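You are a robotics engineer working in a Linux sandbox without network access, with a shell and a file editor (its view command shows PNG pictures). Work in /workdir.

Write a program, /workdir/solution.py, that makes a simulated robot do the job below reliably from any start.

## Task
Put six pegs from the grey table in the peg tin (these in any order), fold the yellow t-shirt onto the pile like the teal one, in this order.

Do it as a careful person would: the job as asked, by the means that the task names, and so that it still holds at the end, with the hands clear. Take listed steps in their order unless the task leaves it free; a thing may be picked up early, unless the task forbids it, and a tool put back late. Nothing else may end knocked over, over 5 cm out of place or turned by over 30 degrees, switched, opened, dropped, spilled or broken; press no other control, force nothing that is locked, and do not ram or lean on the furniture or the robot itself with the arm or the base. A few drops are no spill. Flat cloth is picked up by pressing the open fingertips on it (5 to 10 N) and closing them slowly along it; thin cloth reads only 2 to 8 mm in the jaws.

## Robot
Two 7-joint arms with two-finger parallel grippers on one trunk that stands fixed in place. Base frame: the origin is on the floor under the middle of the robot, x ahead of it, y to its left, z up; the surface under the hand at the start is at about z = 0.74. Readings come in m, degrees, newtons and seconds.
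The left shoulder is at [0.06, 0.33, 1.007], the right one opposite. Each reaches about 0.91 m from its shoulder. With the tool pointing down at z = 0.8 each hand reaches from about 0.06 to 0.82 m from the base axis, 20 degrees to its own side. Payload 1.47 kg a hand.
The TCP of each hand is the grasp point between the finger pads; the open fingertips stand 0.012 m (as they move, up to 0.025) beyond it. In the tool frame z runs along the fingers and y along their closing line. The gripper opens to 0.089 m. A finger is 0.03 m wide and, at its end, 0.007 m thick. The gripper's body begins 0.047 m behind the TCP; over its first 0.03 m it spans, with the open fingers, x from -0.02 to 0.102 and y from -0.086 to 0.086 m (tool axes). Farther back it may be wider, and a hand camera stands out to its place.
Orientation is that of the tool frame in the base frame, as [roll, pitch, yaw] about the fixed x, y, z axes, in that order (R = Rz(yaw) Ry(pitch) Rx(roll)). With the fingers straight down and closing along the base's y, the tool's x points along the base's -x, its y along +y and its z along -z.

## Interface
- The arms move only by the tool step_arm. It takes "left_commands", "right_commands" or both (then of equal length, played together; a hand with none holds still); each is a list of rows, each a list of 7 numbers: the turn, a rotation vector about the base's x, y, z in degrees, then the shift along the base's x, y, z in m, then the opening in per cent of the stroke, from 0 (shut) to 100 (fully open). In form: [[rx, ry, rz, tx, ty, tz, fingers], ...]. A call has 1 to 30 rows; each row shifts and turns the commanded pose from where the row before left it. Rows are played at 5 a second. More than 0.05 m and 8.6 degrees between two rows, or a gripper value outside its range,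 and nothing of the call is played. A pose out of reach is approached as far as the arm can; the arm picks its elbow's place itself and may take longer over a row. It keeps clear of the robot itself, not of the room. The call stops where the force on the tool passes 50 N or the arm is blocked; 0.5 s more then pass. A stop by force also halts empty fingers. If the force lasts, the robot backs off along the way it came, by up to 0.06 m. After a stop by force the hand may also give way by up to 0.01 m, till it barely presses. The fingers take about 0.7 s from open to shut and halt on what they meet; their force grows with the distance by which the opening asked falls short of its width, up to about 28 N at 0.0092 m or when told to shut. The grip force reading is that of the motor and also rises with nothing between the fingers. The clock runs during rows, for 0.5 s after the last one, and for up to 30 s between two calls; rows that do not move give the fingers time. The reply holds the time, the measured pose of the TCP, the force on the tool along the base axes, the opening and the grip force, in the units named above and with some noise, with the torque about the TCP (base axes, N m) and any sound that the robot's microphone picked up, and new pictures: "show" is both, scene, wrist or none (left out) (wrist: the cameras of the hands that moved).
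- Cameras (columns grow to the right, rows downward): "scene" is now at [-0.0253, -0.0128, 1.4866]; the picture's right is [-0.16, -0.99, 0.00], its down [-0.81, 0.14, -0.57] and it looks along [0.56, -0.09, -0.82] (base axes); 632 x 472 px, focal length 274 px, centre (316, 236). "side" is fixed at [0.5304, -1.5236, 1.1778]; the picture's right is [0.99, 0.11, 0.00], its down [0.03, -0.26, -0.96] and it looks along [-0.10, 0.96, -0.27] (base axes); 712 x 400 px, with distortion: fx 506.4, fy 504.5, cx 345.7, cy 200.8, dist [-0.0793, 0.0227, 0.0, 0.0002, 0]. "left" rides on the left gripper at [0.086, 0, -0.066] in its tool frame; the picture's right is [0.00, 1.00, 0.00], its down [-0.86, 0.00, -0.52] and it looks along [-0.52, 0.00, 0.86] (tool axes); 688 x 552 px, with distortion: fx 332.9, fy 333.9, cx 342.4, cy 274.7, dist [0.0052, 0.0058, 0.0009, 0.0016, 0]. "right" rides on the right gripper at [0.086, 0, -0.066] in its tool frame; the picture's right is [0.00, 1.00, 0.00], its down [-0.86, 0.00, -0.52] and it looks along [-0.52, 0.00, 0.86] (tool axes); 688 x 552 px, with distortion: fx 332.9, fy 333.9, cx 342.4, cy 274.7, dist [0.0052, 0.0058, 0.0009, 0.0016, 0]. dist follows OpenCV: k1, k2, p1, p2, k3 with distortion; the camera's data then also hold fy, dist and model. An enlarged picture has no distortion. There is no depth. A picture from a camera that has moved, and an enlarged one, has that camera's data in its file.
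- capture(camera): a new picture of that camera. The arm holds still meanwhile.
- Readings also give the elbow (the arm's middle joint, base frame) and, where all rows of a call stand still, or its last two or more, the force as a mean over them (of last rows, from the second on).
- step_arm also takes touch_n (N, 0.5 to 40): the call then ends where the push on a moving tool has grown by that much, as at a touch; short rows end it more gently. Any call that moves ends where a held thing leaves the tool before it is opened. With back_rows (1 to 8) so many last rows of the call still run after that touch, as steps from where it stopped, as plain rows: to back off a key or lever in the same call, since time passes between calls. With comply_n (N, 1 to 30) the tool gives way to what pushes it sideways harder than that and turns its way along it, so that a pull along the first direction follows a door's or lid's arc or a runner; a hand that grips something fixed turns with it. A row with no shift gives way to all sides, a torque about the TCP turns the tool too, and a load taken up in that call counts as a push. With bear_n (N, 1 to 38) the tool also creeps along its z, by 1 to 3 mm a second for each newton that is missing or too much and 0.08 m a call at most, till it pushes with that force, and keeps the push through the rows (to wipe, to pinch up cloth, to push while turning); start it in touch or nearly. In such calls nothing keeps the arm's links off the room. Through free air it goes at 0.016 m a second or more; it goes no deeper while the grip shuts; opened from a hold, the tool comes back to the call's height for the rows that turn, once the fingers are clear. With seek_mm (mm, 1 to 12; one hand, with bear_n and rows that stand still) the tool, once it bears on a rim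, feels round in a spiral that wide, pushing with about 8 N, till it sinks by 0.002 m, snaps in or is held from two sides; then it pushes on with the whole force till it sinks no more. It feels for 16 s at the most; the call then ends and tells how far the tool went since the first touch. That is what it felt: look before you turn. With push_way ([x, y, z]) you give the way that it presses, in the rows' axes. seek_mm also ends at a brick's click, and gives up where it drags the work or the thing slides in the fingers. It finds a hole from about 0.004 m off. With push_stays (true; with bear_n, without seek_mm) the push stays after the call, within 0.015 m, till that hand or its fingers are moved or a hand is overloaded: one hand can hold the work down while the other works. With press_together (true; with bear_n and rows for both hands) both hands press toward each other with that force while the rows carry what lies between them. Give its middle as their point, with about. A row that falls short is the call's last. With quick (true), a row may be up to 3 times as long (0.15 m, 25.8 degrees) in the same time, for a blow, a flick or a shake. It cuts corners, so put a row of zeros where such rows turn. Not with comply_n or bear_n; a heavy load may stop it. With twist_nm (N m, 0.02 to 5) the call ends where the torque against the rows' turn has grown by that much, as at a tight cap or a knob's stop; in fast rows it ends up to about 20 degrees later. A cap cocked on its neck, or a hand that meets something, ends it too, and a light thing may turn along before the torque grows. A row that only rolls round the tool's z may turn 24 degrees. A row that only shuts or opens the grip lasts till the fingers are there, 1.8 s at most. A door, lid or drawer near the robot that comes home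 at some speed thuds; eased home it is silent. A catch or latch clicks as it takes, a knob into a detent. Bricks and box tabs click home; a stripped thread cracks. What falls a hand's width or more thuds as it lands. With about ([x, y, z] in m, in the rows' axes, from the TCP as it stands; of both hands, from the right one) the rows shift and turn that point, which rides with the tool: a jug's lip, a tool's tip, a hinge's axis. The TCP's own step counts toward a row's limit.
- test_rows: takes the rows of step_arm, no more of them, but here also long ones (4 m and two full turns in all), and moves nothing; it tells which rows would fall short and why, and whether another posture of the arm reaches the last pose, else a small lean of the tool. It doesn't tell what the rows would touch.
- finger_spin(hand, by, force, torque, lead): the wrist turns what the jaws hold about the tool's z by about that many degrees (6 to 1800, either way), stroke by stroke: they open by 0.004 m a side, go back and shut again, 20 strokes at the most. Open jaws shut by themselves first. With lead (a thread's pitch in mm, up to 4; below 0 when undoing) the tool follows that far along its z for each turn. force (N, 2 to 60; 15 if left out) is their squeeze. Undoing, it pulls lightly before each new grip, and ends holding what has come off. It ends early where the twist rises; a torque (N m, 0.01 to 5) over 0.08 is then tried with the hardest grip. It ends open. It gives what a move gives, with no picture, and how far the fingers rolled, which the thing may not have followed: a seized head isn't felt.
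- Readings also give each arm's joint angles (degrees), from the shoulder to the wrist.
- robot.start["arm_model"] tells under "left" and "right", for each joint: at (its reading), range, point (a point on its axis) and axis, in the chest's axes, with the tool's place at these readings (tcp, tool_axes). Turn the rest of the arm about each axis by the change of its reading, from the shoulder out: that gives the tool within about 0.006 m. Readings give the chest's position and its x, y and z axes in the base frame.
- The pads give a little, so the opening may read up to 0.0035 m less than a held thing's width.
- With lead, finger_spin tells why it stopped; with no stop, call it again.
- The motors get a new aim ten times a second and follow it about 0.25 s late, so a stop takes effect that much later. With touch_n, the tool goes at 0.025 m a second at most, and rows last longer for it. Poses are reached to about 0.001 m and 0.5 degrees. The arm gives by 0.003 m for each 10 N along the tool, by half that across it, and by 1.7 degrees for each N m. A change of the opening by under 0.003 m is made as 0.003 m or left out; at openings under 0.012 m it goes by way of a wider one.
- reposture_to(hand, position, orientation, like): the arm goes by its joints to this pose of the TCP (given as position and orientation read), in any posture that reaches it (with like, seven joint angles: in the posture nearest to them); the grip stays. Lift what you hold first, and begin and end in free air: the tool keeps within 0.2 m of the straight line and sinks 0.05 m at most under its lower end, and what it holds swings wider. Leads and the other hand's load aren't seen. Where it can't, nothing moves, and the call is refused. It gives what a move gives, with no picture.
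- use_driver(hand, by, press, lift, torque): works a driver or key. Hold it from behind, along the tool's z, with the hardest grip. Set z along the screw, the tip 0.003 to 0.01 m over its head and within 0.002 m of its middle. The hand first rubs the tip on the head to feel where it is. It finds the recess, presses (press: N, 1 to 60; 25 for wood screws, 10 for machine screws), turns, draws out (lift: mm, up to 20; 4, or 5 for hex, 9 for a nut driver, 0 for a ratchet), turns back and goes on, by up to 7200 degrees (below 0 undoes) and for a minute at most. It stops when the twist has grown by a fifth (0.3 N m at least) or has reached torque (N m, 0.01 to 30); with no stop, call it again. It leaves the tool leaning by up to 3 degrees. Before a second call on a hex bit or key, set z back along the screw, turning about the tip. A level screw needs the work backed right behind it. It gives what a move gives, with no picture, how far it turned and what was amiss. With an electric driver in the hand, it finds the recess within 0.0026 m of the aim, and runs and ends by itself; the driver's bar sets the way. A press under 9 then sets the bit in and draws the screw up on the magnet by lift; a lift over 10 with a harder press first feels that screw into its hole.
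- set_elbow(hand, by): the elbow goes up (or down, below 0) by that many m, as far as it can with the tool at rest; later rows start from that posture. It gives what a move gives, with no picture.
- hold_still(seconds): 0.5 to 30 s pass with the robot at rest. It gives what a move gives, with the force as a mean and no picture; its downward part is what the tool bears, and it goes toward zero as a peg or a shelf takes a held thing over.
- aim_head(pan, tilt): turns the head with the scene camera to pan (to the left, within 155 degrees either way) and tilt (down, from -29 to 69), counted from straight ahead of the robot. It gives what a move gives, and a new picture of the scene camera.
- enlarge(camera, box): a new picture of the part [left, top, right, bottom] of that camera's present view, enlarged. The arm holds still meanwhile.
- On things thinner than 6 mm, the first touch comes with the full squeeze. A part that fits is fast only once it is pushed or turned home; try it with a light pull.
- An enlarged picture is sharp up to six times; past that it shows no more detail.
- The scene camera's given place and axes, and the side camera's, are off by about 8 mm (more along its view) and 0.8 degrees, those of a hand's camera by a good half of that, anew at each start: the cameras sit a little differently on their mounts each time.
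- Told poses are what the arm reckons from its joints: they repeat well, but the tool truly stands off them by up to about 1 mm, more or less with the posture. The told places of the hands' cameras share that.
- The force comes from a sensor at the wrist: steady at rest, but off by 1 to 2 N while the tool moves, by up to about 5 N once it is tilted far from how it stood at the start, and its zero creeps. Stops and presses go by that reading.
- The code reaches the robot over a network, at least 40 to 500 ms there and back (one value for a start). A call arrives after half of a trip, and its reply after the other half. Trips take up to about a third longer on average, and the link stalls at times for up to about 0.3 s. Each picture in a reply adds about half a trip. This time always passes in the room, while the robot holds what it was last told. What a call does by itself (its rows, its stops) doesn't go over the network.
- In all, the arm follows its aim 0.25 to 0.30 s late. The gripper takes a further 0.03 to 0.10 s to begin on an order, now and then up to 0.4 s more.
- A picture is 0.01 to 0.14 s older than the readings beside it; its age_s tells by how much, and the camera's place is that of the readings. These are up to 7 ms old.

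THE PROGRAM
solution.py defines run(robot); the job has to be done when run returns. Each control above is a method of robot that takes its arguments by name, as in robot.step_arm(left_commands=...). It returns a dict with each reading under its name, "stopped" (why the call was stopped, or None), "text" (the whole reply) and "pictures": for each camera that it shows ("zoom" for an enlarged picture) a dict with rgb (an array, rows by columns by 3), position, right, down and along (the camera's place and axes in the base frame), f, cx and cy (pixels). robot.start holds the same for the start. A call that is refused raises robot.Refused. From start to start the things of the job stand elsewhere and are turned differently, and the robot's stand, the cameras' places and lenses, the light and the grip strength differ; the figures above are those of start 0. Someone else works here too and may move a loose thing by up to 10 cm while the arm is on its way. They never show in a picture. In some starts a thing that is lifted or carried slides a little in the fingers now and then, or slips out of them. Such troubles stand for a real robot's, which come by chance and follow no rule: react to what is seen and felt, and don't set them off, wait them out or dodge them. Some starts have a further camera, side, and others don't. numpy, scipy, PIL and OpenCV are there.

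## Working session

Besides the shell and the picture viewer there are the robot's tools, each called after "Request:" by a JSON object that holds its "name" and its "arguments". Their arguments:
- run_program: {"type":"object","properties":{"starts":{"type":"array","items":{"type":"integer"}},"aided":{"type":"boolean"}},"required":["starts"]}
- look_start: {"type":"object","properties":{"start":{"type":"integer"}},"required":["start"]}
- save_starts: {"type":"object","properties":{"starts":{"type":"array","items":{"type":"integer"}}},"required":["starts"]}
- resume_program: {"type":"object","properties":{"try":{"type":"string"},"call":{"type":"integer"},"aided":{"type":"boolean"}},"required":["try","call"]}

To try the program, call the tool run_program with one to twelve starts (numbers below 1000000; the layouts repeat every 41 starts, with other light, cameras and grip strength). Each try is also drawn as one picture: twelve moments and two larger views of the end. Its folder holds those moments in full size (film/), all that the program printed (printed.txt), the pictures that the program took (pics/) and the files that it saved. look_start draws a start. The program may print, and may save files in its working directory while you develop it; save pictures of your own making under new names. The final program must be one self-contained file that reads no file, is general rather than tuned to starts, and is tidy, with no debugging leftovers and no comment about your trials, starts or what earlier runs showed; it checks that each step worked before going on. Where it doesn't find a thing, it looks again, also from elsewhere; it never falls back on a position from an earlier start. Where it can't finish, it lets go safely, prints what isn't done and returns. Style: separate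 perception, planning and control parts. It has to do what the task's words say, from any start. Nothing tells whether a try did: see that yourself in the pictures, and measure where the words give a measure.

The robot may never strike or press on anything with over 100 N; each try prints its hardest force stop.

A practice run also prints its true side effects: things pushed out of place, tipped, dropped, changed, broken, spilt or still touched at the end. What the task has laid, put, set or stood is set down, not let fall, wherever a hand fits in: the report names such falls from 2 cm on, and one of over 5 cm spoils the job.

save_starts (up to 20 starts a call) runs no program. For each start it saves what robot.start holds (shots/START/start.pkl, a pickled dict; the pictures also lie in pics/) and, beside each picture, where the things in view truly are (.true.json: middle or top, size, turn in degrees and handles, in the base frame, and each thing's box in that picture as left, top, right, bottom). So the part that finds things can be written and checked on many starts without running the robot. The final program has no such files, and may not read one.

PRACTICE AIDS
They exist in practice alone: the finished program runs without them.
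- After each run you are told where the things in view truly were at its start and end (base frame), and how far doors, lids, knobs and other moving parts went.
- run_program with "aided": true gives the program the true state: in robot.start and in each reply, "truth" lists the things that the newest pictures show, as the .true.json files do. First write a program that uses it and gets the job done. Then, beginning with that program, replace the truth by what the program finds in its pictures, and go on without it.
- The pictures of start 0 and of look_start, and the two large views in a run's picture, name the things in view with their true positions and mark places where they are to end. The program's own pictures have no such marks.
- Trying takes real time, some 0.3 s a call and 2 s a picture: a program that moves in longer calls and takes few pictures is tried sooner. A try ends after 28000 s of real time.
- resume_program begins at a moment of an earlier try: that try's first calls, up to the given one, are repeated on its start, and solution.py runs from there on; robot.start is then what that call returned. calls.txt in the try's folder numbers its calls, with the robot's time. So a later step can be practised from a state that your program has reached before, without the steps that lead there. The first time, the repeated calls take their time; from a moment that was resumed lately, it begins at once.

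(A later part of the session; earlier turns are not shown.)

```bash
cd /workdir; cat dev/parts/2_plan.py
```

```text
# ------------------------------------------------------------------ planning

UP = np.array([0.0, 0.0, 1.0])
DOWN = Rotation.from_euler("x", 180, degrees=True)
MOST_STRETCH, EASY_STRETCH, LEAST_STRETCH = 0.645, 0.63, 0.15
MOST_TWIST = 150.0  # of the hand against the way from its shoulder
HALF_FINGER = 0.0135
RELEASE_OPENING = 0.022


def tilt(lean):
    return Rotation.from_rotvec([lean[1], -lean[0], 0.0], degrees=True)


@dataclass(frozen=True)
class Pose:
    """Where the fingertips are.

    z counts from the table, yaw is the way to the hand's camera, and lean is the way and the angle by which
    the tips lead the wrist. With no opening the fingers stay as they are.
    """
    xy: np.ndarray
    z: float
    yaw: float
    lean: tuple = (0.0, 0.0)
    opening: float = None

    @classmethod
    def of(cls, tips, rotation, near_yaw):
        along = rotation.apply(UP)
        lean = unit(heading(along)) * np.degrees(np.arctan2(norm(along[:2]), -along[2]))
        yaw = heading((tilt(lean).inv() * rotation).apply([1, 0, 0]))
        return cls(tips[:2], tips[2] - TABLE, near_yaw + wrap(yaw - near_yaw), lean)

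    @property
    def rotation(self):
        return tilt(self.lean) * Rotation.from_euler("z", self.yaw, degrees=True) * DOWN

    @property
    def along(self):
        return tilt(self.lean).apply(-UP)

    @property
    def tips(self):
        return np.array([*self.xy, TABLE + self.z])

    @property
    def turns(self):
        return np.array([self.yaw, *self.lean])

    def raised(self, by):
        return replace(self, z=self.z + by)

    def drawn_back(self, by):
        return replace(self, xy=self.xy - by * self.along[:2], z=self.z - by * self.along[2])

    def opened(self, opening):
        return replace(self, opening=opening)

    def toward(self, goal, share):
        yaw, *lean = self.turns + share * (goal.turns - self.turns)
        return Pose(self.xy + share * (goal.xy - self.xy), self.z + share * (goal.z - self.z), yaw, lean, goal.opening)


def bearing(hand, xy):
    return heading(xy - SHOULDER[hand][:2])


def nearest_yaw(hand, xy, yaw):
    return bearing(hand, xy) + wrap(yaw - bearing(hand, xy))


def stretch(hand, tips, along):
    """The distance from shoulder to wrist; the wrist stands 0.076 beside the tool's axis, toward the shoulder."""
    flange = tips - 0.2715 * along - SHOULDER[hand]
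    lengthwise = np.sum(flange * along, axis=-1)
    return np.hypot(lengthwise, np.sqrt(np.maximum(np.sum(flange ** 2, axis=-1) - lengthwise ** 2, 0)) - 0.076)


def reaches(hand, pose, most=MOST_STRETCH):
    return LEAST_STRETCH < stretch(hand, pose.tips, pose.along) < most


def within_reach(hand, pose):
    """The pose, leant away from the shoulder as far as it takes to reach it with ease."""
    way = unit(bearing(hand, pose.xy))
    poses = [replace(pose, lean=pose.lean + way * angle) for angle in range(0, 60, 2)]
    return min(poses, key=lambda pose: max(stretch(hand, pose.tips, pose.along), EASY_STRETCH))


def corner_drop(lean):
    """How much lower than its middle the corner of a leaning fingertip is."""
    return HALF_FINGER * abs(np.sin(np.radians(lean)))


def rest_pose(hand):
    """Beside the work, out of the head camera's way."""
    return Pose(np.array([0.3, 0.55 * SIDE[hand]]), 0.28, -60 * SIDE[hand])


def view_pose(hand, xy, distance, twist=0.0, least_lean=0):
    """A pose from which the hand's camera has a place in view, clear of the fingers."""
    way = bearing(hand, xy)
    for angle in range(least_lean, 60, 2):
        aim = Pose(xy, 0.0, way + twist, unit(way) * angle)
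        pose = Pose.of(aim.tips + aim.rotation.apply([0.4 * distance - 0.05, 0, -distance]), aim.rotation, aim.yaw)
        if reaches(hand, pose, EASY_STRETCH - 0.01):
            break
    return pose


def clearance(pose, obstacles):
    """The room between the hand's lower part and some (box, height) obstacles."""
    back = np.arange(0, 0.09, 0.006)
    half_width = pose.opening / 2 + np.interp(back, (0, 0.03, 0.04, 0.05, 0.07), (0.007, 0.012, 0.018, 0.028, 0.05))
    half_depth = np.where(back < 0.07, HALF_FINGER, 0.02)
    points = pose.tips + pose.rotation.apply(np.vstack([np.column_stack([x * half_depth, y * half_width, -back])
                                                        for x, y in product((-1, 0, 1), (-1, 1))]))
    return min((np.maximum(box.distance(points[:, :2]), points[:, 2] - TABLE - height).min()
                for box, height in obstacles), default=1.0)


def peg_pose(hand, peg, slope, obstacles=(), floor=0.0, shifts=(0.0,), openings=(0.036, 0.026), skew=0):
    """The best way to have a peg between the fingers, leaning along it by about slope; (cost, pose) or None.

    Fingers that come down askew turn the peg as they shut.
    """
    options = []
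    for end, angle, shift, opening in product((0, 180), range(-15, 46, 5), shifts, openings):
        yaw = peg.angle + end + skew
        xy = peg.origin + unit(yaw - skew) * shift + unit(yaw) * 0.008 * np.sin(np.radians(2 * angle))
        pose = Pose(xy, floor + 0.0025 + corner_drop(angle), nearest_yaw(hand, xy, yaw), unit(yaw) * angle, opening)
        twist = abs(pose.yaw - bearing(hand, xy))
        if twist < MOST_TWIST and reaches(hand, pose):
            cost = (abs(angle - slope) / 15) ** 2 + twist / 200 + 30 * abs(shift) + 0.7 * (opening != openings[0])
            cost += 400 * max(0.008 - clearance(pose, obstacles), 0) + 0.5 * (not reaches(hand, pose, EASY_STRETCH))
            options.append((cost, pose))
    return min(options, key=lambda option: option[0], default=None)


def grasp_pose(hand, peg, slope, obstacles, floor=0.0):
    """The best grasp of a peg, askew if no square one is within reach and clear; (cost, pose) or None."""
    shifts = (0.0, 0.01, -0.01, 0.02, -0.02)
    options = [peg_pose(hand, peg, slope, obstacles, floor, shifts)]
    if not options[0] or options[0][0] > 5:
        askew = [peg_pose(hand, peg, slope, obstacles, floor, shifts, (0.04 + abs(skew) / 2000,), skew)
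                 for skew in (25, -25, 45, -45)]
        options += [(cost + 3, pose) for cost, pose in filter(None, askew)]
    return min(filter(None, options), key=lambda option: option[0], default=None)


def slope_of(pose):
    return float(np.dot(pose.lean, unit(pose.yaw)))


def tin_pose(tin, number, slope):
    """The pose that lays the n-th peg in the tin, near its middle, since the fingers' links need room at the rim."""
    radial = bearing("left", tin.origin)
    inside = replace(tin, length=tin.length - 0.008, width=tin.width - 0.008)
    walls = [(inside.moved(*(way * inside.size)), TIN_HEIGHT) for way in np.array([(1, 0), (-1, 0), (0, 1), (0, -1)])]
    lane = (0.024, -0.024, 0.0, 0.012, -0.012, 0.0)[number % PEG_COUNT]
    options = []
    for angle, nearer, share in product((radial + wrap(tin.angle - radial, 90), radial), (0.0, 0.01, 0.018), (1.0, 0.5, 0.0)):
        peg = Box(Frame(tin.origin, angle).at(-nearer, share * lane), angle, PEG_LENGTH, PEG_WIDTH)
        option = peg_pose("left", peg, slope, walls, 0.004, openings=(RELEASE_OPENING,))
        if option and inside.distance(peg.corners).max() < -0.003:
            options.append((option[0] + 40 * nearer + 1 - share, option[1]))
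    require(options, "the tin is out of reach")
    return min(options, key=lambda option: option[0])[1]


def place_between_hands(shirt, slopes, obstacles):
    """A free place beside the shirt where the right hand can leave a peg for the left one."""
    options = []
    for u, v, side in product((0.07, 0.12, 0.17), (0.235, 0.28, 0.33), (1, -1)):
        xy = shirt.at(u, side * v)
        for angle in (bearing("left", xy), bearing("right", xy), shirt.angle):
            peg = Box(xy, angle, PEG_LENGTH, PEG_WIDTH)
            room = min(box.distance(peg.at(np.linspace(-0.05, 0.05, 5))).min() for box, _ in obstacles)
            ways = [peg_pose(hand, peg, slopes[hand]) for hand in HANDS]
            if room > 0.04 and all(ways):
                options.append((sum(cost + stretch(hand, pose.tips, pose.along) for hand, (cost, pose) in zip(HANDS, ways)), peg))
    require(options, "there is no free place that both hands reach")
    return min(options, key=lambda option: option[0])[1]


HEM_PINCH, WAIST_PINCH, SHOULDER_PINCH = 0.035, 0.205, 0.39  # from the hem
PINCH_SPAN = 0.12  # between the hands at the waist

# Paths of the pinched line in a side fold, as (outward shift, height). The shirt is peeled up inward till
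# its side hangs free; as the line sinks and goes back out, the side is drawn in under the shirt.
PEEL_PATHS = {
    "hem": ((-0.025, 0.035), (-0.1, 0.1), (-0.105, 0.105), (-0.105, 0.105), (-0.082, 0.08)),
    "shoulder": ((-0.025, 0.035), (-0.1, 0.1), (-0.159, 0.165), (-0.123, 0.125), (-0.082, 0.08)),
}
SIDE_FOLD_SPEEDS = (0.22, 0.22, 0.22, 0.15, 0.15, 0.125, 0.125, 0.1)

# The path on which the doubled shirt is laid, as (distance from the pile's near edge, height over the pile).
LAY_PATH = ((0.255, 0.26), (0.25, 0.215), (0.17, 0.14), (0.08, 0.06), (0.04, 0.022), (0.023, 0.014))
LAY_SPEEDS = (0.15, 0.18, 0.18, 0.125, 0.1)


def side_fold_route(line, side, drag, end, way, lean):
    """The poses of the hand at one end of a side fold's line, from the pinch on."""
    path = ((0.0, 0.003), *PEEL_PATHS[end], (0.3 * drag - 0.045, 0.042), (0.7 * drag - 0.022, 0.019), (drag - 0.01, 0.009))
    pinch = line.moved(HEM_PINCH if end == "hem" else SHOULDER_PINCH)
    offset = unit(way) * 0.006 * np.sin(np.radians(2 * lean))
    return [Pose(pinch.at(0, side * shift) + offset, z + corner_drop(lean), way, unit(way) * lean) for shift, z in path]


def side_folds(line, side, drag):
    """Ways of folding one side under along a line, as routes for both hands, the most upright first.

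    The hand at the shoulder leans for reach, the one at the hem to make room for the other arm.
    """
    options = []
    for far, near in (HANDS, HANDS[::-1]):
        ways = {far: bearing(far, line.at(SHOULDER_PINCH)), near: np.clip(bearing(near, line.at(HEM_PINCH)), -55, 55)}
        choices = {}
        for hand, end in ((far, "shoulder"), (near, "hem")):
            choices[hand] = []
            for lean, share in product(range(0, 46, 5), (0.0, 0.5, 1.0)):
                way = line.angle + share * (ways[hand] - line.angle)
                route = side_fold_route(line, side, drag, end, way, lean)
                if all(reaches(hand, pose, MOST_STRETCH - 0.004) for pose in route) and (end == "shoulder" or share == (lean > 0)):
                    choices[hand].append((lean + abs(way - line.angle) / 3, route))
        for cost, route in choices[near][::2] if choices[far] else ():
            far_cost, far_route = min(choices[far], key=lambda choice: choice[0])
            options.append((cost + 2 * far_cost, {near: route, far: far_route}))
    return [routes for _, routes in sorted(options, key=lambda option: option[0])]


def lay_points(pile, u):
    """Where the hands are when the doubled shirt hangs at a distance from the pile's near edge."""
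    return {hand: pile.at(u - PILE_SIZE[0] / 2, SIDE[hand] * PINCH_SPAN / 2) for hand in HANDS}


def half_fold(strip, pile, spread):
    """Routes that pinch the strip's waist, lift it double and lay it on the pile; the wrists lean apart by spread."""
    routes = {}
    for hand in HANDS:
        last = lay_points(pile, LAY_PATH[-1][0])[hand]
        excess = max(SIDE[hand] * (pile.angle - bearing(hand, last)) + 90 - MOST_TWIST, 0)
        yaw = strip.angle + SIDE[hand] * (90 - excess / 2)
        pinch = Pose(strip.at(WAIST_PINCH, SIDE[hand] * PINCH_SPAN / 2), 0.005, yaw, -unit(yaw) * spread)
        route = [pinch, pinch.raised(0.04), replace(pinch, xy=pinch.xy + 0.1 * strip.ahead, z=0.26)]
        route.append(replace(route[-1], z=PILE_HEIGHT + LAY_PATH[0][1]))
        for u, z in LAY_PATH:
            route.append(Pose(lay_points(pile, u)[hand], PILE_HEIGHT + 0.002 + z, pile.angle + SIDE[hand] * (90 - excess),
                              -SIDE[hand] * pile.left * spread))
        routes[hand] = [pinch] + [within_reach(hand, pose) for pose in route[1:]]
    return routes


def lay_reach(pile, places):
    """How far the left hand has to reach to lay the shirt on the pile, were the pile at these places."""
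    return np.linalg.norm(places + lay_points(pile, LAY_PATH[0][0])["left"] - pile.origin - SHOULDER["left"][:2], axis=-1)


PUSH_DEPTHS = {0: 0.108, 90: 0.089, 180: 0.118, -90: 0.089}  # from the pile's middle to the face behind each way


def pusher_tilt(facing, ahead, aside):
    return tilt(unit(facing + 90) * aside) * tilt(unit(facing) * ahead)


@dataclass(frozen=True)
class Push:
    """A straight push on a face of the pile with the edges of both fingers, leaning toward the face and along it."""
    contact: np.ndarray
    shift: np.ndarray
    facing: float
    ahead: float
    aside: float
    opening: float

    def pose(self, share, gap=0.0):
        ahead, aside = np.radians([self.ahead, self.aside])
        back = HALF_FINGER + gap + 0.018 * max(-np.tan(ahead), 0)
        xy = Frame(self.contact + share * self.shift, self.facing).at(-back, 0.012 * np.tan(aside))
        z = 0.004 + corner_drop(self.ahead) + (self.opening / 2 + 0.007) * abs(np.sin(aside))
        z -= 0.011 * np.cos(ahead) * (self.opening / STROKE) ** 3  # wide open fingers are shorter
        yaws = [nearest_yaw("right", self.contact, self.facing + turn) for turn in (0, 180)]
        yaw = yaws[bool(abs(yaws[0] - bearing("right", self.contact)) > 120)]
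        rotation = pusher_tilt(self.facing, self.ahead, self.aside) * Rotation.from_euler("z", yaw, degrees=True) * DOWN
        return Pose.of(np.array([*xy, TABLE + z]), rotation, yaw).opened(self.opening)


def plan_push(pile, places, penalties, angle, laden, keep_clear=None):
    """The first push on the cheapest way that takes the pile by some of the places to one with a low penalty.

    The fingers are turned a little toward the angle that the pile is to keep. With a shirt on the pile they lean
    well forward, so that only their tips touch.
    """
    places = np.vstack([pile.origin, places])
    shifts = places - places[:, None]
    lengths = np.linalg.norm(shifts, axis=-1)
    ways = np.degrees(np.arctan2(shifts[..., 1], shifts[..., 0]))
    leans = np.array(list(product((20, 30) if laden else range(-20, 31, 10), (0, 5, -5, 10, -10, 20, -20, 30, -30, 40, -40))))
    lean_costs = np.abs(leans[:, 0] - 10) / 40 + np.abs(leans[:, 1]) / (5 if laden else 15)
    costs, choices = np.zeros_like(lengths), np.zeros((*lengths.shape, 2), int)
    for face, depth in PUSH_DEPTHS.items():
        facing = pile.angle + face
        slants = np.radians(wrap(ways - facing))
        rows, columns = np.nonzero((np.abs(slants) < np.radians(33 if face % 180 else 22)) & (lengths > 0.004))
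        slant = slants[rows, columns]
        tips = places[rows] + Frame(np.zeros(2), facing).at(np.full_like(slant, -depth - HALF_FINGER), -depth * np.tan(slant))
        alongs = np.array([pusher_tilt(facing, *lean).apply(-UP) for lean in leans])
        fits = np.ones((len(rows), len(leans)), bool)
        for xy in (tips - 0.028 * unit(facing), tips + shifts[rows, columns]):
            distance = stretch("right", np.insert(xy, 2, TABLE + 0.01, axis=1)[:, None], alongs)
            fits &= (distance > LEAST_STRETCH + 0.01) & (distance < MOST_STRETCH - 0.006 - 0.008 * (leans[:, 0] < 0))
            if keep_clear:
                fits &= keep_clear.distance(xy)[:, None] > 0.05
        effort = np.where(fits, lean_costs, np.inf)
        costs[rows, columns] = 0.12 + lengths[rows, columns] * (1 + effort.min(axis=1) + (3 if face % 180 else 6) * slant ** 2)
        choices[rows, columns] = np.column_stack([np.full_like(rows, face), effort.argmin(axis=1)])
    totals, previous = dijkstra(costs, indices=0, return_predecessors=True)
    step = 1 + np.argmin(totals[1:] + penalties)
    if not np.isfinite(totals[step] + penalties[step - 1]):
        return None
    while previous[step]:
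        step = previous[step]
    face, lean = choices[0, step]
    ahead, aside = leans[lean]
    facing, depth = pile.angle + face, PUSH_DEPTHS[face]
    offset = -depth * np.tan(np.radians(ways[0, step] - facing))
    room = PILE_SIZE[int(face % 180 == 0)] - 2 * abs(offset) - 0.036
    opening = np.clip(min(0.01 / max(abs(np.sin(np.radians(aside))), 0.01) - 0.007, room), 0.013, STROKE)
    longest = 0.07 if opening < 0.04 else 0.12 if abs(offset) > 0.025 else 0.22
    return Push(Frame(pile.origin, facing).at(-depth, offset), shifts[0, step] * min(1, longest / lengths[0, step]),
                facing + np.clip(wrap(angle - pile.angle), -5, 5), ahead, aside, opening)


def pile_places(pile, home, strip):
    """Places for the pile's middle on the bare table between the strip and the pile's own place."""
    corners = strip.local(pile.corners) - strip.local(pile.origin)
    nearest, leftmost = -0.015 - corners[:, 0].min(), -FOLDED_WIDTH / 2 - 0.025 - corners[:, 1].max()
    u, v = strip.local(home.origin)
    grid = np.meshgrid(np.arange(nearest, u + 0.04, 0.02), np.arange(leftmost, v - 0.07, -0.02))
    return strip.at(*grid).reshape(-1, 2)
```

```bash
cd /workdir; cat dev/parts/3_ctrl.py; cat dev/hook.py dev/x2.py
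```

```text
# ------------------------------------------------------------------- control

class Arms:
    """Moves the hands through poses and keeps the robot's last reply."""

    def __init__(self, robot):
        self.robot, self.state = robot, robot.start
        self.asked = {hand: self.opening(hand) for hand in HANDS}

    def opening(self, hand):
        return self.state[f"{hand}_opening"]

    def pose(self, hand):
        rotation = Rotation.from_euler("xyz", self.state[f"{hand}_orientation"], degrees=True)
        tips = self.state[f"{hand}_position"] + rotation.apply(TIP * UP)
        twist = SIDE[hand] * self.state[f"{hand}_joint angles"][6]
        return Pose.of(tips, rotation, bearing(hand, tips[:2]) + twist)

    def rows(self, routes, speed, turn=8):
        """The rows that take each hand through its poses; the hands pass their n-th poses together."""
        last = {hand: self.pose(hand) for hand in routes}
        asked, rows = dict(self.asked), {hand: [] for hand in routes}
        for goals, step in zip(zip(*routes.values()), cycle(np.atleast_1d(speed) / 5)):
            legs = [(hand, last[hand], goal) for hand, goal in zip(routes, goals)]
            count = max(int(max(norm(goal.tips - start.tips) / step, norm(goal.turns - start.turns) / turn) + 0.999)
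                        for _, start, goal in legs) or 1
            for (hand, start, goal), row in product(legs, range(1, count + 1)):
                before, after = last[hand], start.toward(goal, row / count)
                asked[hand] = asked[hand] if goal.opening is None else goal.opening
                rows[hand].append([*(after.rotation * before.rotation.inv()).as_rotvec(degrees=True),
                                   *(after.drawn_back(TIP).tips - before.drawn_back(TIP).tips), asked[hand]])
                last[hand] = after
        return rows

    @staticmethod
    def commands(rows):
        """Rows whose last number is an opening in metres, as the robot takes them."""
        return {f"{hand}_commands": [[*map(float, row[:6]), float(np.clip(100 * row[6] / STROKE, 0, 100))] for row in own]
                for hand, own in rows.items()}

    def play(self, rows, **guards):
        """Play rows and tell whether they ran to their end."""
        for first in range(0, len(next(iter(rows.values()))), 30):
            part = {hand: own[first:first + 30] for hand, own in rows.items()}
            self.asked.update({hand: own[-1][6] for hand, own in part.items()})
            self.state = self.robot.step_arm(**self.commands(part), **guards)
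            if self.state["stopped"]:
                return False
        return True

    def move(self, routes, speed=0.22):
        """Go through poses at a speed, or at one speed for each of them."""
        require(self.play(self.rows(routes, speed)), f"the arm was stopped ({self.state['stopped']})")

    def feel(self, routes, force):
        """Go slowly through poses, but stop at a touch."""
        self.play(self.rows(routes, 0.025), touch_n=force)

    def way_to(self, hand, goal, height=0.13):
        """The route up, across and down to a pose."""
        ends = [pose if pose.z >= height else within_reach(hand, replace(pose, z=height))
                for pose in (self.pose(hand), goal)]
        return [*ends, goal]

    def travel(self, goals, height=0.13):
        """Go to poses in free air; an arm that runs into a joint's end gets there in a fresh posture."""
        self.move({hand: self.way_to(hand, goal, height) for hand, goal in goals.items()})
        for hand, goal in goals.items():
            if not self.is_at(hand, goal) or self.is_cramped(hand):
                self.untwist(hand, goal)

    def is_at(self, hand, goal):
        here = self.pose(hand)
        return norm(here.tips - goal.tips) < 0.008 and (here.rotation * goal.rotation.inv()).magnitude() < 0.07

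    def is_cramped(self, hand):
        return np.abs(self.state[f"{hand}_joint angles"][0:5:2]).max() > 160

    def untwist(self, hand, goal):
        """Go to a pose from above, with the elbow up and the joints near the middle of their ranges."""
        here, above = (within_reach(hand, replace(pose, z=max(pose.z, 0.22))) for pose in (self.pose(hand), goal))
        if not self.is_at(hand, here):
            self.move({hand: [here]})
        way = bearing(hand, above.xy)
        try:
            self.state = self.robot.reposture_to(
                hand=hand, position=above.drawn_back(TIP).tips.tolist(),
                orientation=above.rotation.as_euler("xyz", degrees=True).tolist(),
                like=[-SIDE[hand] * way, 10, 0, 100, 0, 60, float(SIDE[hand] * wrap(above.yaw - way))])
        except self.robot.Refused:
            self.move({hand: [above]})
        self.move({hand: [goal]})

    def can_follow(self, routes):
        """Whether the hands can travel to the starts of routes and follow them."""
        whole = {hand: self.way_to(hand, route[0])[:2] + list(route) for hand, route in routes.items()}
        return "fall short" not in self.robot.test_rows(**self.commands(self.rows(whole, 1.5, 50)))["text"]

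    def rest(self, hands=HANDS):
        away = {hand: rest_pose(hand) for hand in hands if not self.is_at(hand, rest_pose(hand))}
        if away:
            self.travel(away)
        for hand in away:
            if abs(self.state[f"{hand}_joint angles"][2]) > 20:
                self.untwist(hand, rest_pose(hand))

    def fingers(self, hand, opening):
        self.play({hand: [[0.0] * 6 + [opening]] * 2})

    def picture(self, hand):
        self.state = self.robot.hold_still(seconds=0.5)
        return self.robot.capture(camera=hand)["pictures"][hand]

    def pinch(self, poses, opening):
        """Press the open fingertips on cloth and shut them slowly along it."""
        for force in (8, 10, 10):
            self.move({hand: [within_reach(hand, pose.raised(0.03)).opened(opening), pose.raised(0.009), pose]
                       for hand, pose in poses.items()}, (0.2, 0.1, 0.05))
            require(all(self.is_at(hand, pose) for hand, pose in poses.items()), "the hands did not get to the shirt")
            shares = (1, 1, 0.75, 0.5, 0.25, 0, 0, 0)
            rows = [[0, 0, 0, 0.0002 * (-1) ** row, 0, 0, share * opening] for row, share in enumerate(shares)]
            self.play(dict.fromkeys(poses, rows), bear_n=force)
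            poses = {hand: pose for hand, pose in poses.items() if not self.holds_cloth(hand)}
            if not poses:
                return
        raise Trouble("the shirt could not be pinched")

    def holds_cloth(self, hand):
        return self.asked[hand] == 0 and self.opening(hand) > 0.0015

    def release_cloth(self, poses, away):
        """Open the fingers a little and draw them off the cloth."""
        self.move({hand: [pose.raised(0.001).opened(0.027), pose.raised(0.002), pose.raised(0.003),
                          within_reach(hand, replace(pose, xy=pose.xy + away, z=pose.z + 0.04))]
                   for hand, pose in poses.items()})

    def let_go(self):
        """Set down whatever is held and take the hands out of the way."""
        holding = {hand: self.pose(hand) for hand in HANDS if self.asked[hand] == 0}
        if holding:
            self.feel({hand: [replace(pose, z=0.012 + corner_drop(norm(pose.lean)))] for hand, pose in holding.items()}, 4)
            self.release_cloth({hand: self.pose(hand) for hand in holding}, 0)
        self.rest()


# ---- development hooks
import time as _time, json as _json, traceback as _tb
_LOG = open("log.txt", "w")
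_T0 = _time.time()
def note(*a): print(*a, file=_LOG, flush=True)
def fmt(b):
    if b is None: return None
    if isinstance(b, Pose): return f"P({b.xy[0]:.3f},{b.xy[1]:.3f},{b.z:.3f} y{b.yaw:.0f} l{b.lean[0]:.0f},{b.lean[1]:.0f} o{b.opening})"
    if isinstance(b, Push): return f"Push(c{fmt(b.contact)} s{fmt(b.shift)} f{b.facing:.0f} l{b.ahead},{b.aside} o{b.opening:.3f})"
    if isinstance(b, Box): return f"B({b.origin[0]:.3f},{b.origin[1]:.3f} a{b.angle:.1f} {b.length:.3f}x{b.width:.3f})"
    if isinstance(b, Frame): return f"F({b.origin[0]:.3f},{b.origin[1]:.3f} a{b.angle:.1f})"
    if isinstance(b, (list, tuple)): return "[" + ",".join(str(fmt(x)) for x in b) + "]"
    if isinstance(b, dict): return "{" + ",".join(f"{k}:{fmt(x)}" for k, x in b.items()) + "}"
    if isinstance(b, np.ndarray): return str(b.round(4).tolist()) if b.size < 9 else f"arr{b.shape}"
    if isinstance(b, float): return f"{b:.4g}"
    if isinstance(b, (str, int, bool, np.bool_)): return str(b)
    return "_"
TRUTH = {}
class Spy:
    def __init__(s, r): s.r, s.start, s.Refused, s.n = r, r.start, r.Refused, 0
    def __getattr__(s, name):
        def call(**k):
            s.n += 1
            try: out = getattr(s.r, name)(**k)
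            except Exception as e:
                note("  REFUSED", name, e); raise
            if name == "step_arm":
                line = f"  #{s.n} t{out['time_s']:.0f} r{_time.time()-_T0:.0f} {[x for x in k if 'commands' not in x] or ''}"
                for h in HANDS:
                    if h + "_commands" in k:
                        a = Arms.__new__(Arms); a.state = out
                        line += f" {h[0]}{len(k[h+'_commands'])} {fmt(replace(a.pose(h), opening=out[h+'_opening']))} F{out[h+'_ft_force']} q{np.round(out[h+'_joint angles']).astype(int).tolist()}".replace(", ", ",")
                note(line)
            if name in ("step_arm", "test_rows"):
                for l in out["text"].split("\n"):
                    if not l.startswith(("time_s", "left_", "right_", "chest", "head pan", "left joints", "right joints")): note("   TEXT", l[:330])
            if name == "reposture_to": note(f"  #{s.n} t{out['time_s']:.0f} r{_time.time()-_T0:.0f} REPOSTURE", k["hand"], np.round(out[k["hand"] + "_joint angles"]).astype(int).tolist(), out["stopped"])
            if name in ("capture", "enlarge", "aim_head"):
                t = out.get("truth") or []
                t = t["things"] if isinstance(t, dict) else t
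                TRUTH.clear(); TRUTH.update({x["name"]: x for x in t})
                note(f"  #{s.n} PIC {name} {k}", "; ".join(f"{x['name'][-12:]} {(x.get('centre') or x.get('top'))} {x.get('yaw', '')}" for x in t if name == "capture" and x["name"] != "peg" and "mailer" not in x["name"]))
                if name == "capture" and "yellow t-shirt" in TRUTH and TRUTH["yellow t-shirt"].get("lies_open", 1) < 0.97: note("   SHIRT", _json.dumps(TRUTH["yellow t-shirt"]))
            return out
        return call
def _trace(owner, name, f):
    def g(*a, **k):
        out = f(*a, **k)
        note(name, fmt([x for x in a if fmt(x) != "_"]), "->", fmt(out))
        return out
    if owner is None: globals()[name] = g
    else: setattr(owner, name, g)
for _n in "find_pegs find_tin find_pile find_shirt calibrate tin_is_at place_between_hands find_packet plan_push shirt_by_right_side strip_frame".split():
    if _n in globals(): _trace(None, _n, globals()[_n])
for _n in "pick_up grasp set_down loose_pegs search".split(): _trace(PegJob, _n, getattr(PegJob, _n))
for _n in "fold_side fold_onto fetch_pile return_pile".split(): _trace(ShirtJob, _n, getattr(ShirtJob, _n))
_run = run
def run(robot):
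    robot = Spy(robot)
    try: _run(robot)
    except Exception:
        note(_tb.format_exc()); print("CRASH")
    note("END")
```

```bash
cd /workdir; cat dev/parts/4_job.py
```

```text
# ------------------------------------------------------------------- the job

ROOM = Box(np.array([0.65, 0.0]), 0.0, 1.0, 1.8)  # all that the hands can get at
CARRY_HEIGHT = 0.075


def around(xy, size, angle=0.0):
    return Box(xy, angle, size, size)


class Eyes:
    """Takes pictures with the head and with the hands."""

    def __init__(self, robot, arms):
        self.robot, self.arms = robot, arms
        self.mounts = {hand: np.zeros(6) for hand in HANDS}

    def hand_view(self, hand):
        return View(self.arms.picture(hand), self.mounts[hand])

    def head_view(self, pan=0, tilt=48):
        return View(self.robot.aim_head(pan=pan, tilt=tilt)["pictures"]["scene"])

    def enlarged(self, view, window):
        """A sharper picture of a window in the head's view."""
        height, width = view.picture["rgb"].shape[:2]
        columns, rows = view.pixels(window.corners, 0.0)
        box = np.clip([columns.min(), rows.min() - 10, columns.max(), rows.max()], 0, [width, height] * 2)
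        return View(self.robot.enlarge(camera="scene", box=[int(edge) for edge in box])["pictures"]["zoom"])

    def find(self, hand, finder, near, size, distance, name, square=False):
        """Look with a hand at a thing near a frame's origin, from further places if need be."""
        for u, v, higher, twist in ((0, 0, 0, 0), (0, 0, 0.08, 20), (0, 0.1, 0.1, -30), (0, -0.1, 0.1, 30), (0.1, 0, 0.1, 0),
                                    (-0.1, 0, 0.1, 0)):
            xy = near.at(u, v)
            twist += square * (near.angle - bearing(hand, xy))
            pose = view_pose(hand, xy, distance + higher, twist, 10)
            self.arms.travel({hand: pose.opened(STROKE) if self.arms.asked[hand] else pose})
            found = finder(self.hand_view(hand), around(near.origin, size, near.angle))
            if found is not None:
                return found
        raise Trouble(f"the {name} is not to be found")

    def calibrate(self, hand, shirt):
        """Learn how a hand's camera sits from three views of the shirt's print and weave."""
        middle = shirt.at(0.22)
        across = unit(bearing(hand, middle) + 90 * SIDE[hand])
        for _ in range(2):
            pictures = []
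            for way, distance, lean in ((-1, 0.25, 0), (0, 0.17, 28), (1, 0.25, 0)):
                self.arms.travel({hand: view_pose(hand, middle + 0.08 * way * across, distance, 90 * way * SIDE[hand], lean)})
                pictures.append(self.arms.picture(hand))
            mount = calibrate(pictures, around(middle, 0.6))
            if mount is not None:
                self.mounts[hand] = mount
                return
            middle = shirt.at(0.17)


@dataclass
class Things:
    """Where the things of the job were last seen; the shirt's frame is at the middle of its hem."""
    shirt: Frame
    tin: Box
    pile: Box


def survey(arms, eyes):
    """Find the shirt, the tin and the pile with the head, then measure them with the hands."""
    arms.rest()
    found = {}
    finders = {"shirt": find_shirt, "tin": find_tin, "pile": find_pile}
    for pan, tilt in ((0, 48), (25, 40), (-25, 40), (0, 32), (0, 60)):
        view = eyes.head_view(pan, tilt)
        for v in (0.0, 0.4, -0.4):
            if len(found) < len(finders):
                window = replace(ROOM.moved(v=v), width=0.9)
                close = eyes.enlarged(view, window)
                seen = {name: finder(close, window) for name, finder in finders.items() if name not in found}
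                found.update({name: thing for name, thing in seen.items() if thing is not None})
        if len(found) == len(finders):
            break
    missing = [name for name in finders if name not in found]
    require(not missing, f"the {' and the '.join(missing)} cannot be seen")
    things = Things(**found)
    eyes.calibrate("right", things.shirt)
    things.pile = eyes.find("right", find_pile, things.pile, 0.55, 0.27, "pile")
    arms.rest()
    eyes.calibrate("left", things.shirt)
    things.tin = eyes.find("left", find_tin, things.tin, 0.5, 0.25, "tin")
    return things


class PegJob:
    """Puts the pegs in the tin; the right hand leaves its pegs where the left one reaches them."""

    def __init__(self, arms, eyes, things):
        self.arms, self.eyes, self.things = arms, eyes, things
        self.pegs, self.count = [], 0

    def run(self):
        for _ in range(6):
            self.pegs = self.loose_pegs()
            if not self.pegs and self.count < PEG_COUNT:
                self.pegs = self.search()
            if not self.pegs:
                break
            while self.pegs:
                self.pegs.sort(key=lambda peg: abs(peg.origin[1] - self.things.tin.origin[1]))
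                self.put_away(self.pegs.pop(0))
        require(self.count >= PEG_COUNT, f"only {self.count} of the pegs were put in the tin")

    def on_table(self, pegs):
        return [peg for peg in pegs
                if self.things.tin.distance(peg.origin) > 0 and self.things.shirt.local(peg.origin)[0] > -0.04]

    def loose_pegs(self):
        self.arms.rest()
        view, pegs = self.eyes.head_view(), []
        for v in (0.42, -0.02, -0.52):
            window = Box(self.things.shirt.at(0.27, v), self.things.shirt.angle, 0.8, 0.66)
            pegs += [peg for peg in find_pegs(self.eyes.enlarged(view, window), window)
                     if all(other.distance(peg.origin) > 0.003 for other in pegs)]
        return self.on_table(pegs)

    def search(self):
        """Go over the table with the hands' cameras till a peg shows."""
        for hand, u, v in product(HANDS, (0.1, 0.4), (0.15, 0.5)):
            xy = self.things.shirt.at(u, v * SIDE[hand])
            self.arms.rest([other for other in HANDS if other != hand])
            self.arms.travel({hand: view_pose(hand, xy, 0.3)})
            pegs = self.on_table(find_pegs(self.eyes.hand_view(hand), around(xy, 0.7)))
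            if pegs:
                return pegs
        return []

    def obstacles(self):
        return [(self.things.tin, TIN_HEIGHT), (self.things.pile, PILE_HEIGHT)] + [(peg, PEG_WIDTH) for peg in self.pegs]

    def put_away(self, peg):
        slope = slope_of(tin_pose(self.things.tin, self.count, 0))
        direct, other = grasp_pose("left", peg, slope, ()), grasp_pose("right", peg, 0, ())
        if other and (not direct or direct[0] > other[0] + 2):
            grasp = self.pick_up("right", peg, 0)
            if not grasp:
                return
            peg = place_between_hands(self.things.shirt, {"left": slope, "right": slope_of(grasp)}, self.obstacles())
            pose = peg_pose("right", peg, slope_of(grasp))[1]
            if not (self.carry("right", pose.raised(0.05)) and self.set_down("right", pose, 0.015)):
                return
        grasp = self.pick_up("left", peg, slope)
        if grasp and self.lay_in_tin(slope_of(grasp)):
            self.count += 1

    def holds(self, hand):
        return 0.007 < self.arms.opening(hand) < 0.022 and self.arms.asked[hand] == 0

    def pick_up(self, hand, peg, slope):
        """Look at a peg from just above it and take it; gives the pose of the grasp, or None."""
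        arms = self.arms
        arms.rest([other for other in HANDS if other != hand])
        for _ in range(3):
            way = grasp_pose(hand, peg, slope, self.obstacles())
            if not way:
                return None
            arms.travel({hand: within_reach(hand, way[1].drawn_back(0.11))})
            view = self.eyes.hand_view(hand)
            seen = self.on_table(find_pegs(view, around(peg.origin, 0.4)))
            seen.sort(key=lambda other: norm(other.origin - peg.origin))
            if not seen or norm(seen[0].origin - peg.origin) > 0.13:
                return None
            moved, peg = norm(seen[0].origin - peg.origin), seen[0]
            if moved > 0.035:
                continue
            obstacles = self.obstacles()[:2] + [(other, PEG_WIDTH) for other in seen[1:]]
            floor = 0.003 * lies_by_cloth(view, peg)
            way = grasp_pose(hand, peg, slope, obstacles, floor)
            if way and self.grasp(hand, way[1]):
                return way[1]
        return None

    def grasp(self, hand, pose):
        arms = self.arms
        arms.move({hand: [within_reach(hand, pose.raised(0.06)), pose.raised(0.018)]})
        arms.feel({hand: [pose]}, 4)
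        if arms.pose(hand).z < pose.z + 0.003:
            arms.fingers(hand, 0.0)
        if self.holds(hand):
            return True
        arms.fingers(hand, pose.opening)
        arms.move({hand: [within_reach(hand, pose.raised(0.06))]})
        return False

    def carry(self, hand, pose):
        """Take the held peg to a pose, low over the table; tell whether it is still held."""
        try:
            self.arms.travel({hand: pose.opened(None)}, CARRY_HEIGHT + corner_drop(norm(pose.lean)))
        except Trouble:
            if self.holds(hand):
                raise
        return self.holds(hand)

    def lay_in_tin(self, slope):
        for _ in range(3):
            pose = tin_pose(self.things.tin, self.count, slope)
            if not self.carry("left", within_reach("left", pose.raised(CARRY_HEIGHT))):
                return False
            if tin_is_at(self.eyes.hand_view("left"), self.things.tin):
                return self.set_down("left", pose, 0.04)
            self.things.tin = self.eyes.find("left", find_tin, self.things.tin, 0.5, 0.22, "tin")
        raise Trouble("the tin does not stay in its place")

    def set_down(self, hand, pose, margin):
        """Lower the peg till it lies, feeling for the last stretch; tell whether it was held to the end."""
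        arms = self.arms
        if arms.play(arms.rows({hand: [pose.opened(None).raised(margin)]}, 0.15)):
            arms.feel({hand: [pose.opened(None)]}, 2.5)
        held, here = self.holds(hand), arms.pose(hand)
        require(not held or here.z < pose.z + margin + 0.003, "a peg could not be set down")
        arms.fingers(hand, RELEASE_OPENING)
        arms.move({hand: [here.raised(0.015), within_reach(hand, replace(here, z=0.1))]}, (0.08, 0.2))
        return held


class ShirtJob:
    """Folds both sides of the shirt under, doubles it and lays it on the pile.

    The last step takes both hands, so the pile is slid to where the left one reaches it and then slid back.
    """

    def __init__(self, arms, eyes, things):
        self.arms, self.eyes, self.things = arms, eyes, things

    def run(self):
        strip = self.fold_sides()
        self.arms.rest(["left"])
        home = self.look_at_pile(self.things.pile)
        pile = self.fetch_pile(home, strip)
        self.fold_onto(pile, strip)
        packet = self.look_at_packet(pile)
        self.return_pile(pile, packet, home, strip)

    def look(self, finder, shirt):
        """Look at the whole shirt with the nearer hand while the other one keeps out of the picture."""
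        hand, other = HANDS if shirt.origin[1] > 0 else HANDS[::-1]
        self.arms.rest([other])
        return self.eyes.find(hand, finder, shirt.moved(0.22), 0.75, 0.4, "shirt", square=True)

    def look_at_pile(self, near):
        return self.eyes.find("right", find_pile, near, 0.55, 0.27, "pile")

    def look_at_packet(self, near):
        return self.eyes.find("right", find_packet, near, 0.5, 0.3, "folded shirt", square=True)

    def fold_sides(self):
        """Make a strip of the shirt; gives the frame at the middle of its hem."""
        shirt = self.look(find_shirt, self.things.shirt)
        self.fold_side(shirt.moved(v=FOLDED_WIDTH / 2), 1, 0.02)
        shirt = shirt_by_right_side(self.look(find_cloth, shirt), shirt)
        self.fold_side(shirt.moved(v=-FOLDED_WIDTH / 2), -1, 0.0)
        return strip_frame(self.look(find_cloth, shirt), shirt)

    def first_that_works(self, options):
        """The first set of routes that the arms can follow from where they are, or else from rest."""
        for _ in range(2):
            for routes in options:
                if self.arms.can_follow(routes):
                    return routes
            self.arms.rest()
        raise Trouble("the arms cannot make the fold")

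    def take_hold(self, routes, opening):
        self.arms.travel({hand: within_reach(hand, route[0].raised(0.05)).opened(opening) for hand, route in routes.items()})
        self.arms.pinch({hand: route[0] for hand, route in routes.items()}, opening)

    def fold_side(self, line, side, drag):
        routes = self.first_that_works(side_folds(line, side, drag))
        self.take_hold(routes, 0.036)
        self.arms.move({hand: route[1:] for hand, route in routes.items()}, SIDE_FOLD_SPEEDS)
        self.arms.release_cloth({hand: route[-1].raised(0.003) for hand, route in routes.items()}, 0.015 * side * line.left)

    def fold_onto(self, pile, strip):
        routes = self.first_that_works([half_fold(strip, pile, spread) for spread in (8, 13, 18)])
        self.take_hold(routes, 0.048)
        self.arms.move({hand: route[1:5] for hand, route in routes.items()})
        self.arms.move({hand: route[5:] for hand, route in routes.items()}, LAY_SPEEDS)
        self.arms.release_cloth({hand: route[-1] for hand, route in routes.items()}, -0.02 * pile.ahead)
        self.arms.travel({hand: self.arms.pose(hand).raised(0.1) for hand in HANDS})
        self.arms.rest(["left"])

    def push(self, push):
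        start, end = push.pose(0, 0.028), push.pose(1, 0.015).raised(0.008)
        self.arms.travel({"right": within_reach("right", start.drawn_back(0.11))}, 0.15)
        self.arms.move({"right": [within_reach("right", start.drawn_back(0.02)), start, push.pose(0, 0.002), push.pose(1)]},
                       (0.2, 0.1, 0.07, 0.07))
        self.arms.move({"right": [end, within_reach("right", end.drawn_back(0.11))]}, (0.1, 0.2))

    def fetch_pile(self, home, strip):
        pile, cloth = home, Box(strip.at(0.22), strip.angle, 0.45, FOLDED_WIDTH)
        for _ in range(12):
            places = pile_places(pile, home, strip)
            reach = lay_reach(pile, places)
            enough = max(reach.min() + 0.005, 0.785)
            if lay_reach(pile, pile.origin) < enough + 0.02:
                return pile
            push = plan_push(pile, places, np.where(reach < enough, 0, np.inf), home.angle, False, cloth)
            require(push, "the pile cannot be brought within reach of both hands")
            self.push(push)
            pile = self.look_at_pile(replace(pile, origin=pile.origin + push.shift))
        raise Trouble("the pile does not come within reach of both hands")

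    def return_pile(self, pile, packet, home, strip):
        """Slide the pile home; it is hidden now, but the shirt rides on it and shows where it is."""
        offset, turn = packet.local(pile.origin), pile.angle - packet.angle
        for _ in range(10):
            if norm(pile.origin - home.origin) < 0.015:
                return
            near_home = home.at(*np.meshgrid(*[(0, -0.008, 0.008, -0.016, 0.016)] * 2)).reshape(-1, 2)
            places = np.vstack([near_home, pile_places(pile, home, strip)])
            miss = np.linalg.norm(places - home.origin, axis=1)
            push = plan_push(pile, places, np.where(miss < norm(pile.origin - home.origin) - 0.006, 12 * miss, np.inf), home.angle, True)
            if not push:
                break
            self.push(push)
            packet = self.look_at_packet(replace(packet, origin=packet.origin + push.shift))
            pile = packet.moved(*offset, turn)
        require(norm(pile.origin - home.origin) < 0.035, "the pile is not back in its place")


def run(robot):
    arms = Arms(robot)
    eyes = Eyes(robot, arms)
    to_do = {"put the pegs in the tin": PegJob, "fold the shirt onto the pile": ShirtJob}
    try:
        things = survey(arms, eyes)
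        for name, job in list(to_do.items()):
            job(arms, eyes, things).run()
            del to_do[name]
    except (Trouble, robot.Refused) as trouble:
        print(f"Not done: {', '.join(to_do)}; {trouble}.")
    try:
        arms.let_go()
    except (Trouble, robot.Refused) as trouble:
        print(f"The hands are not clear: {trouble}.")
```

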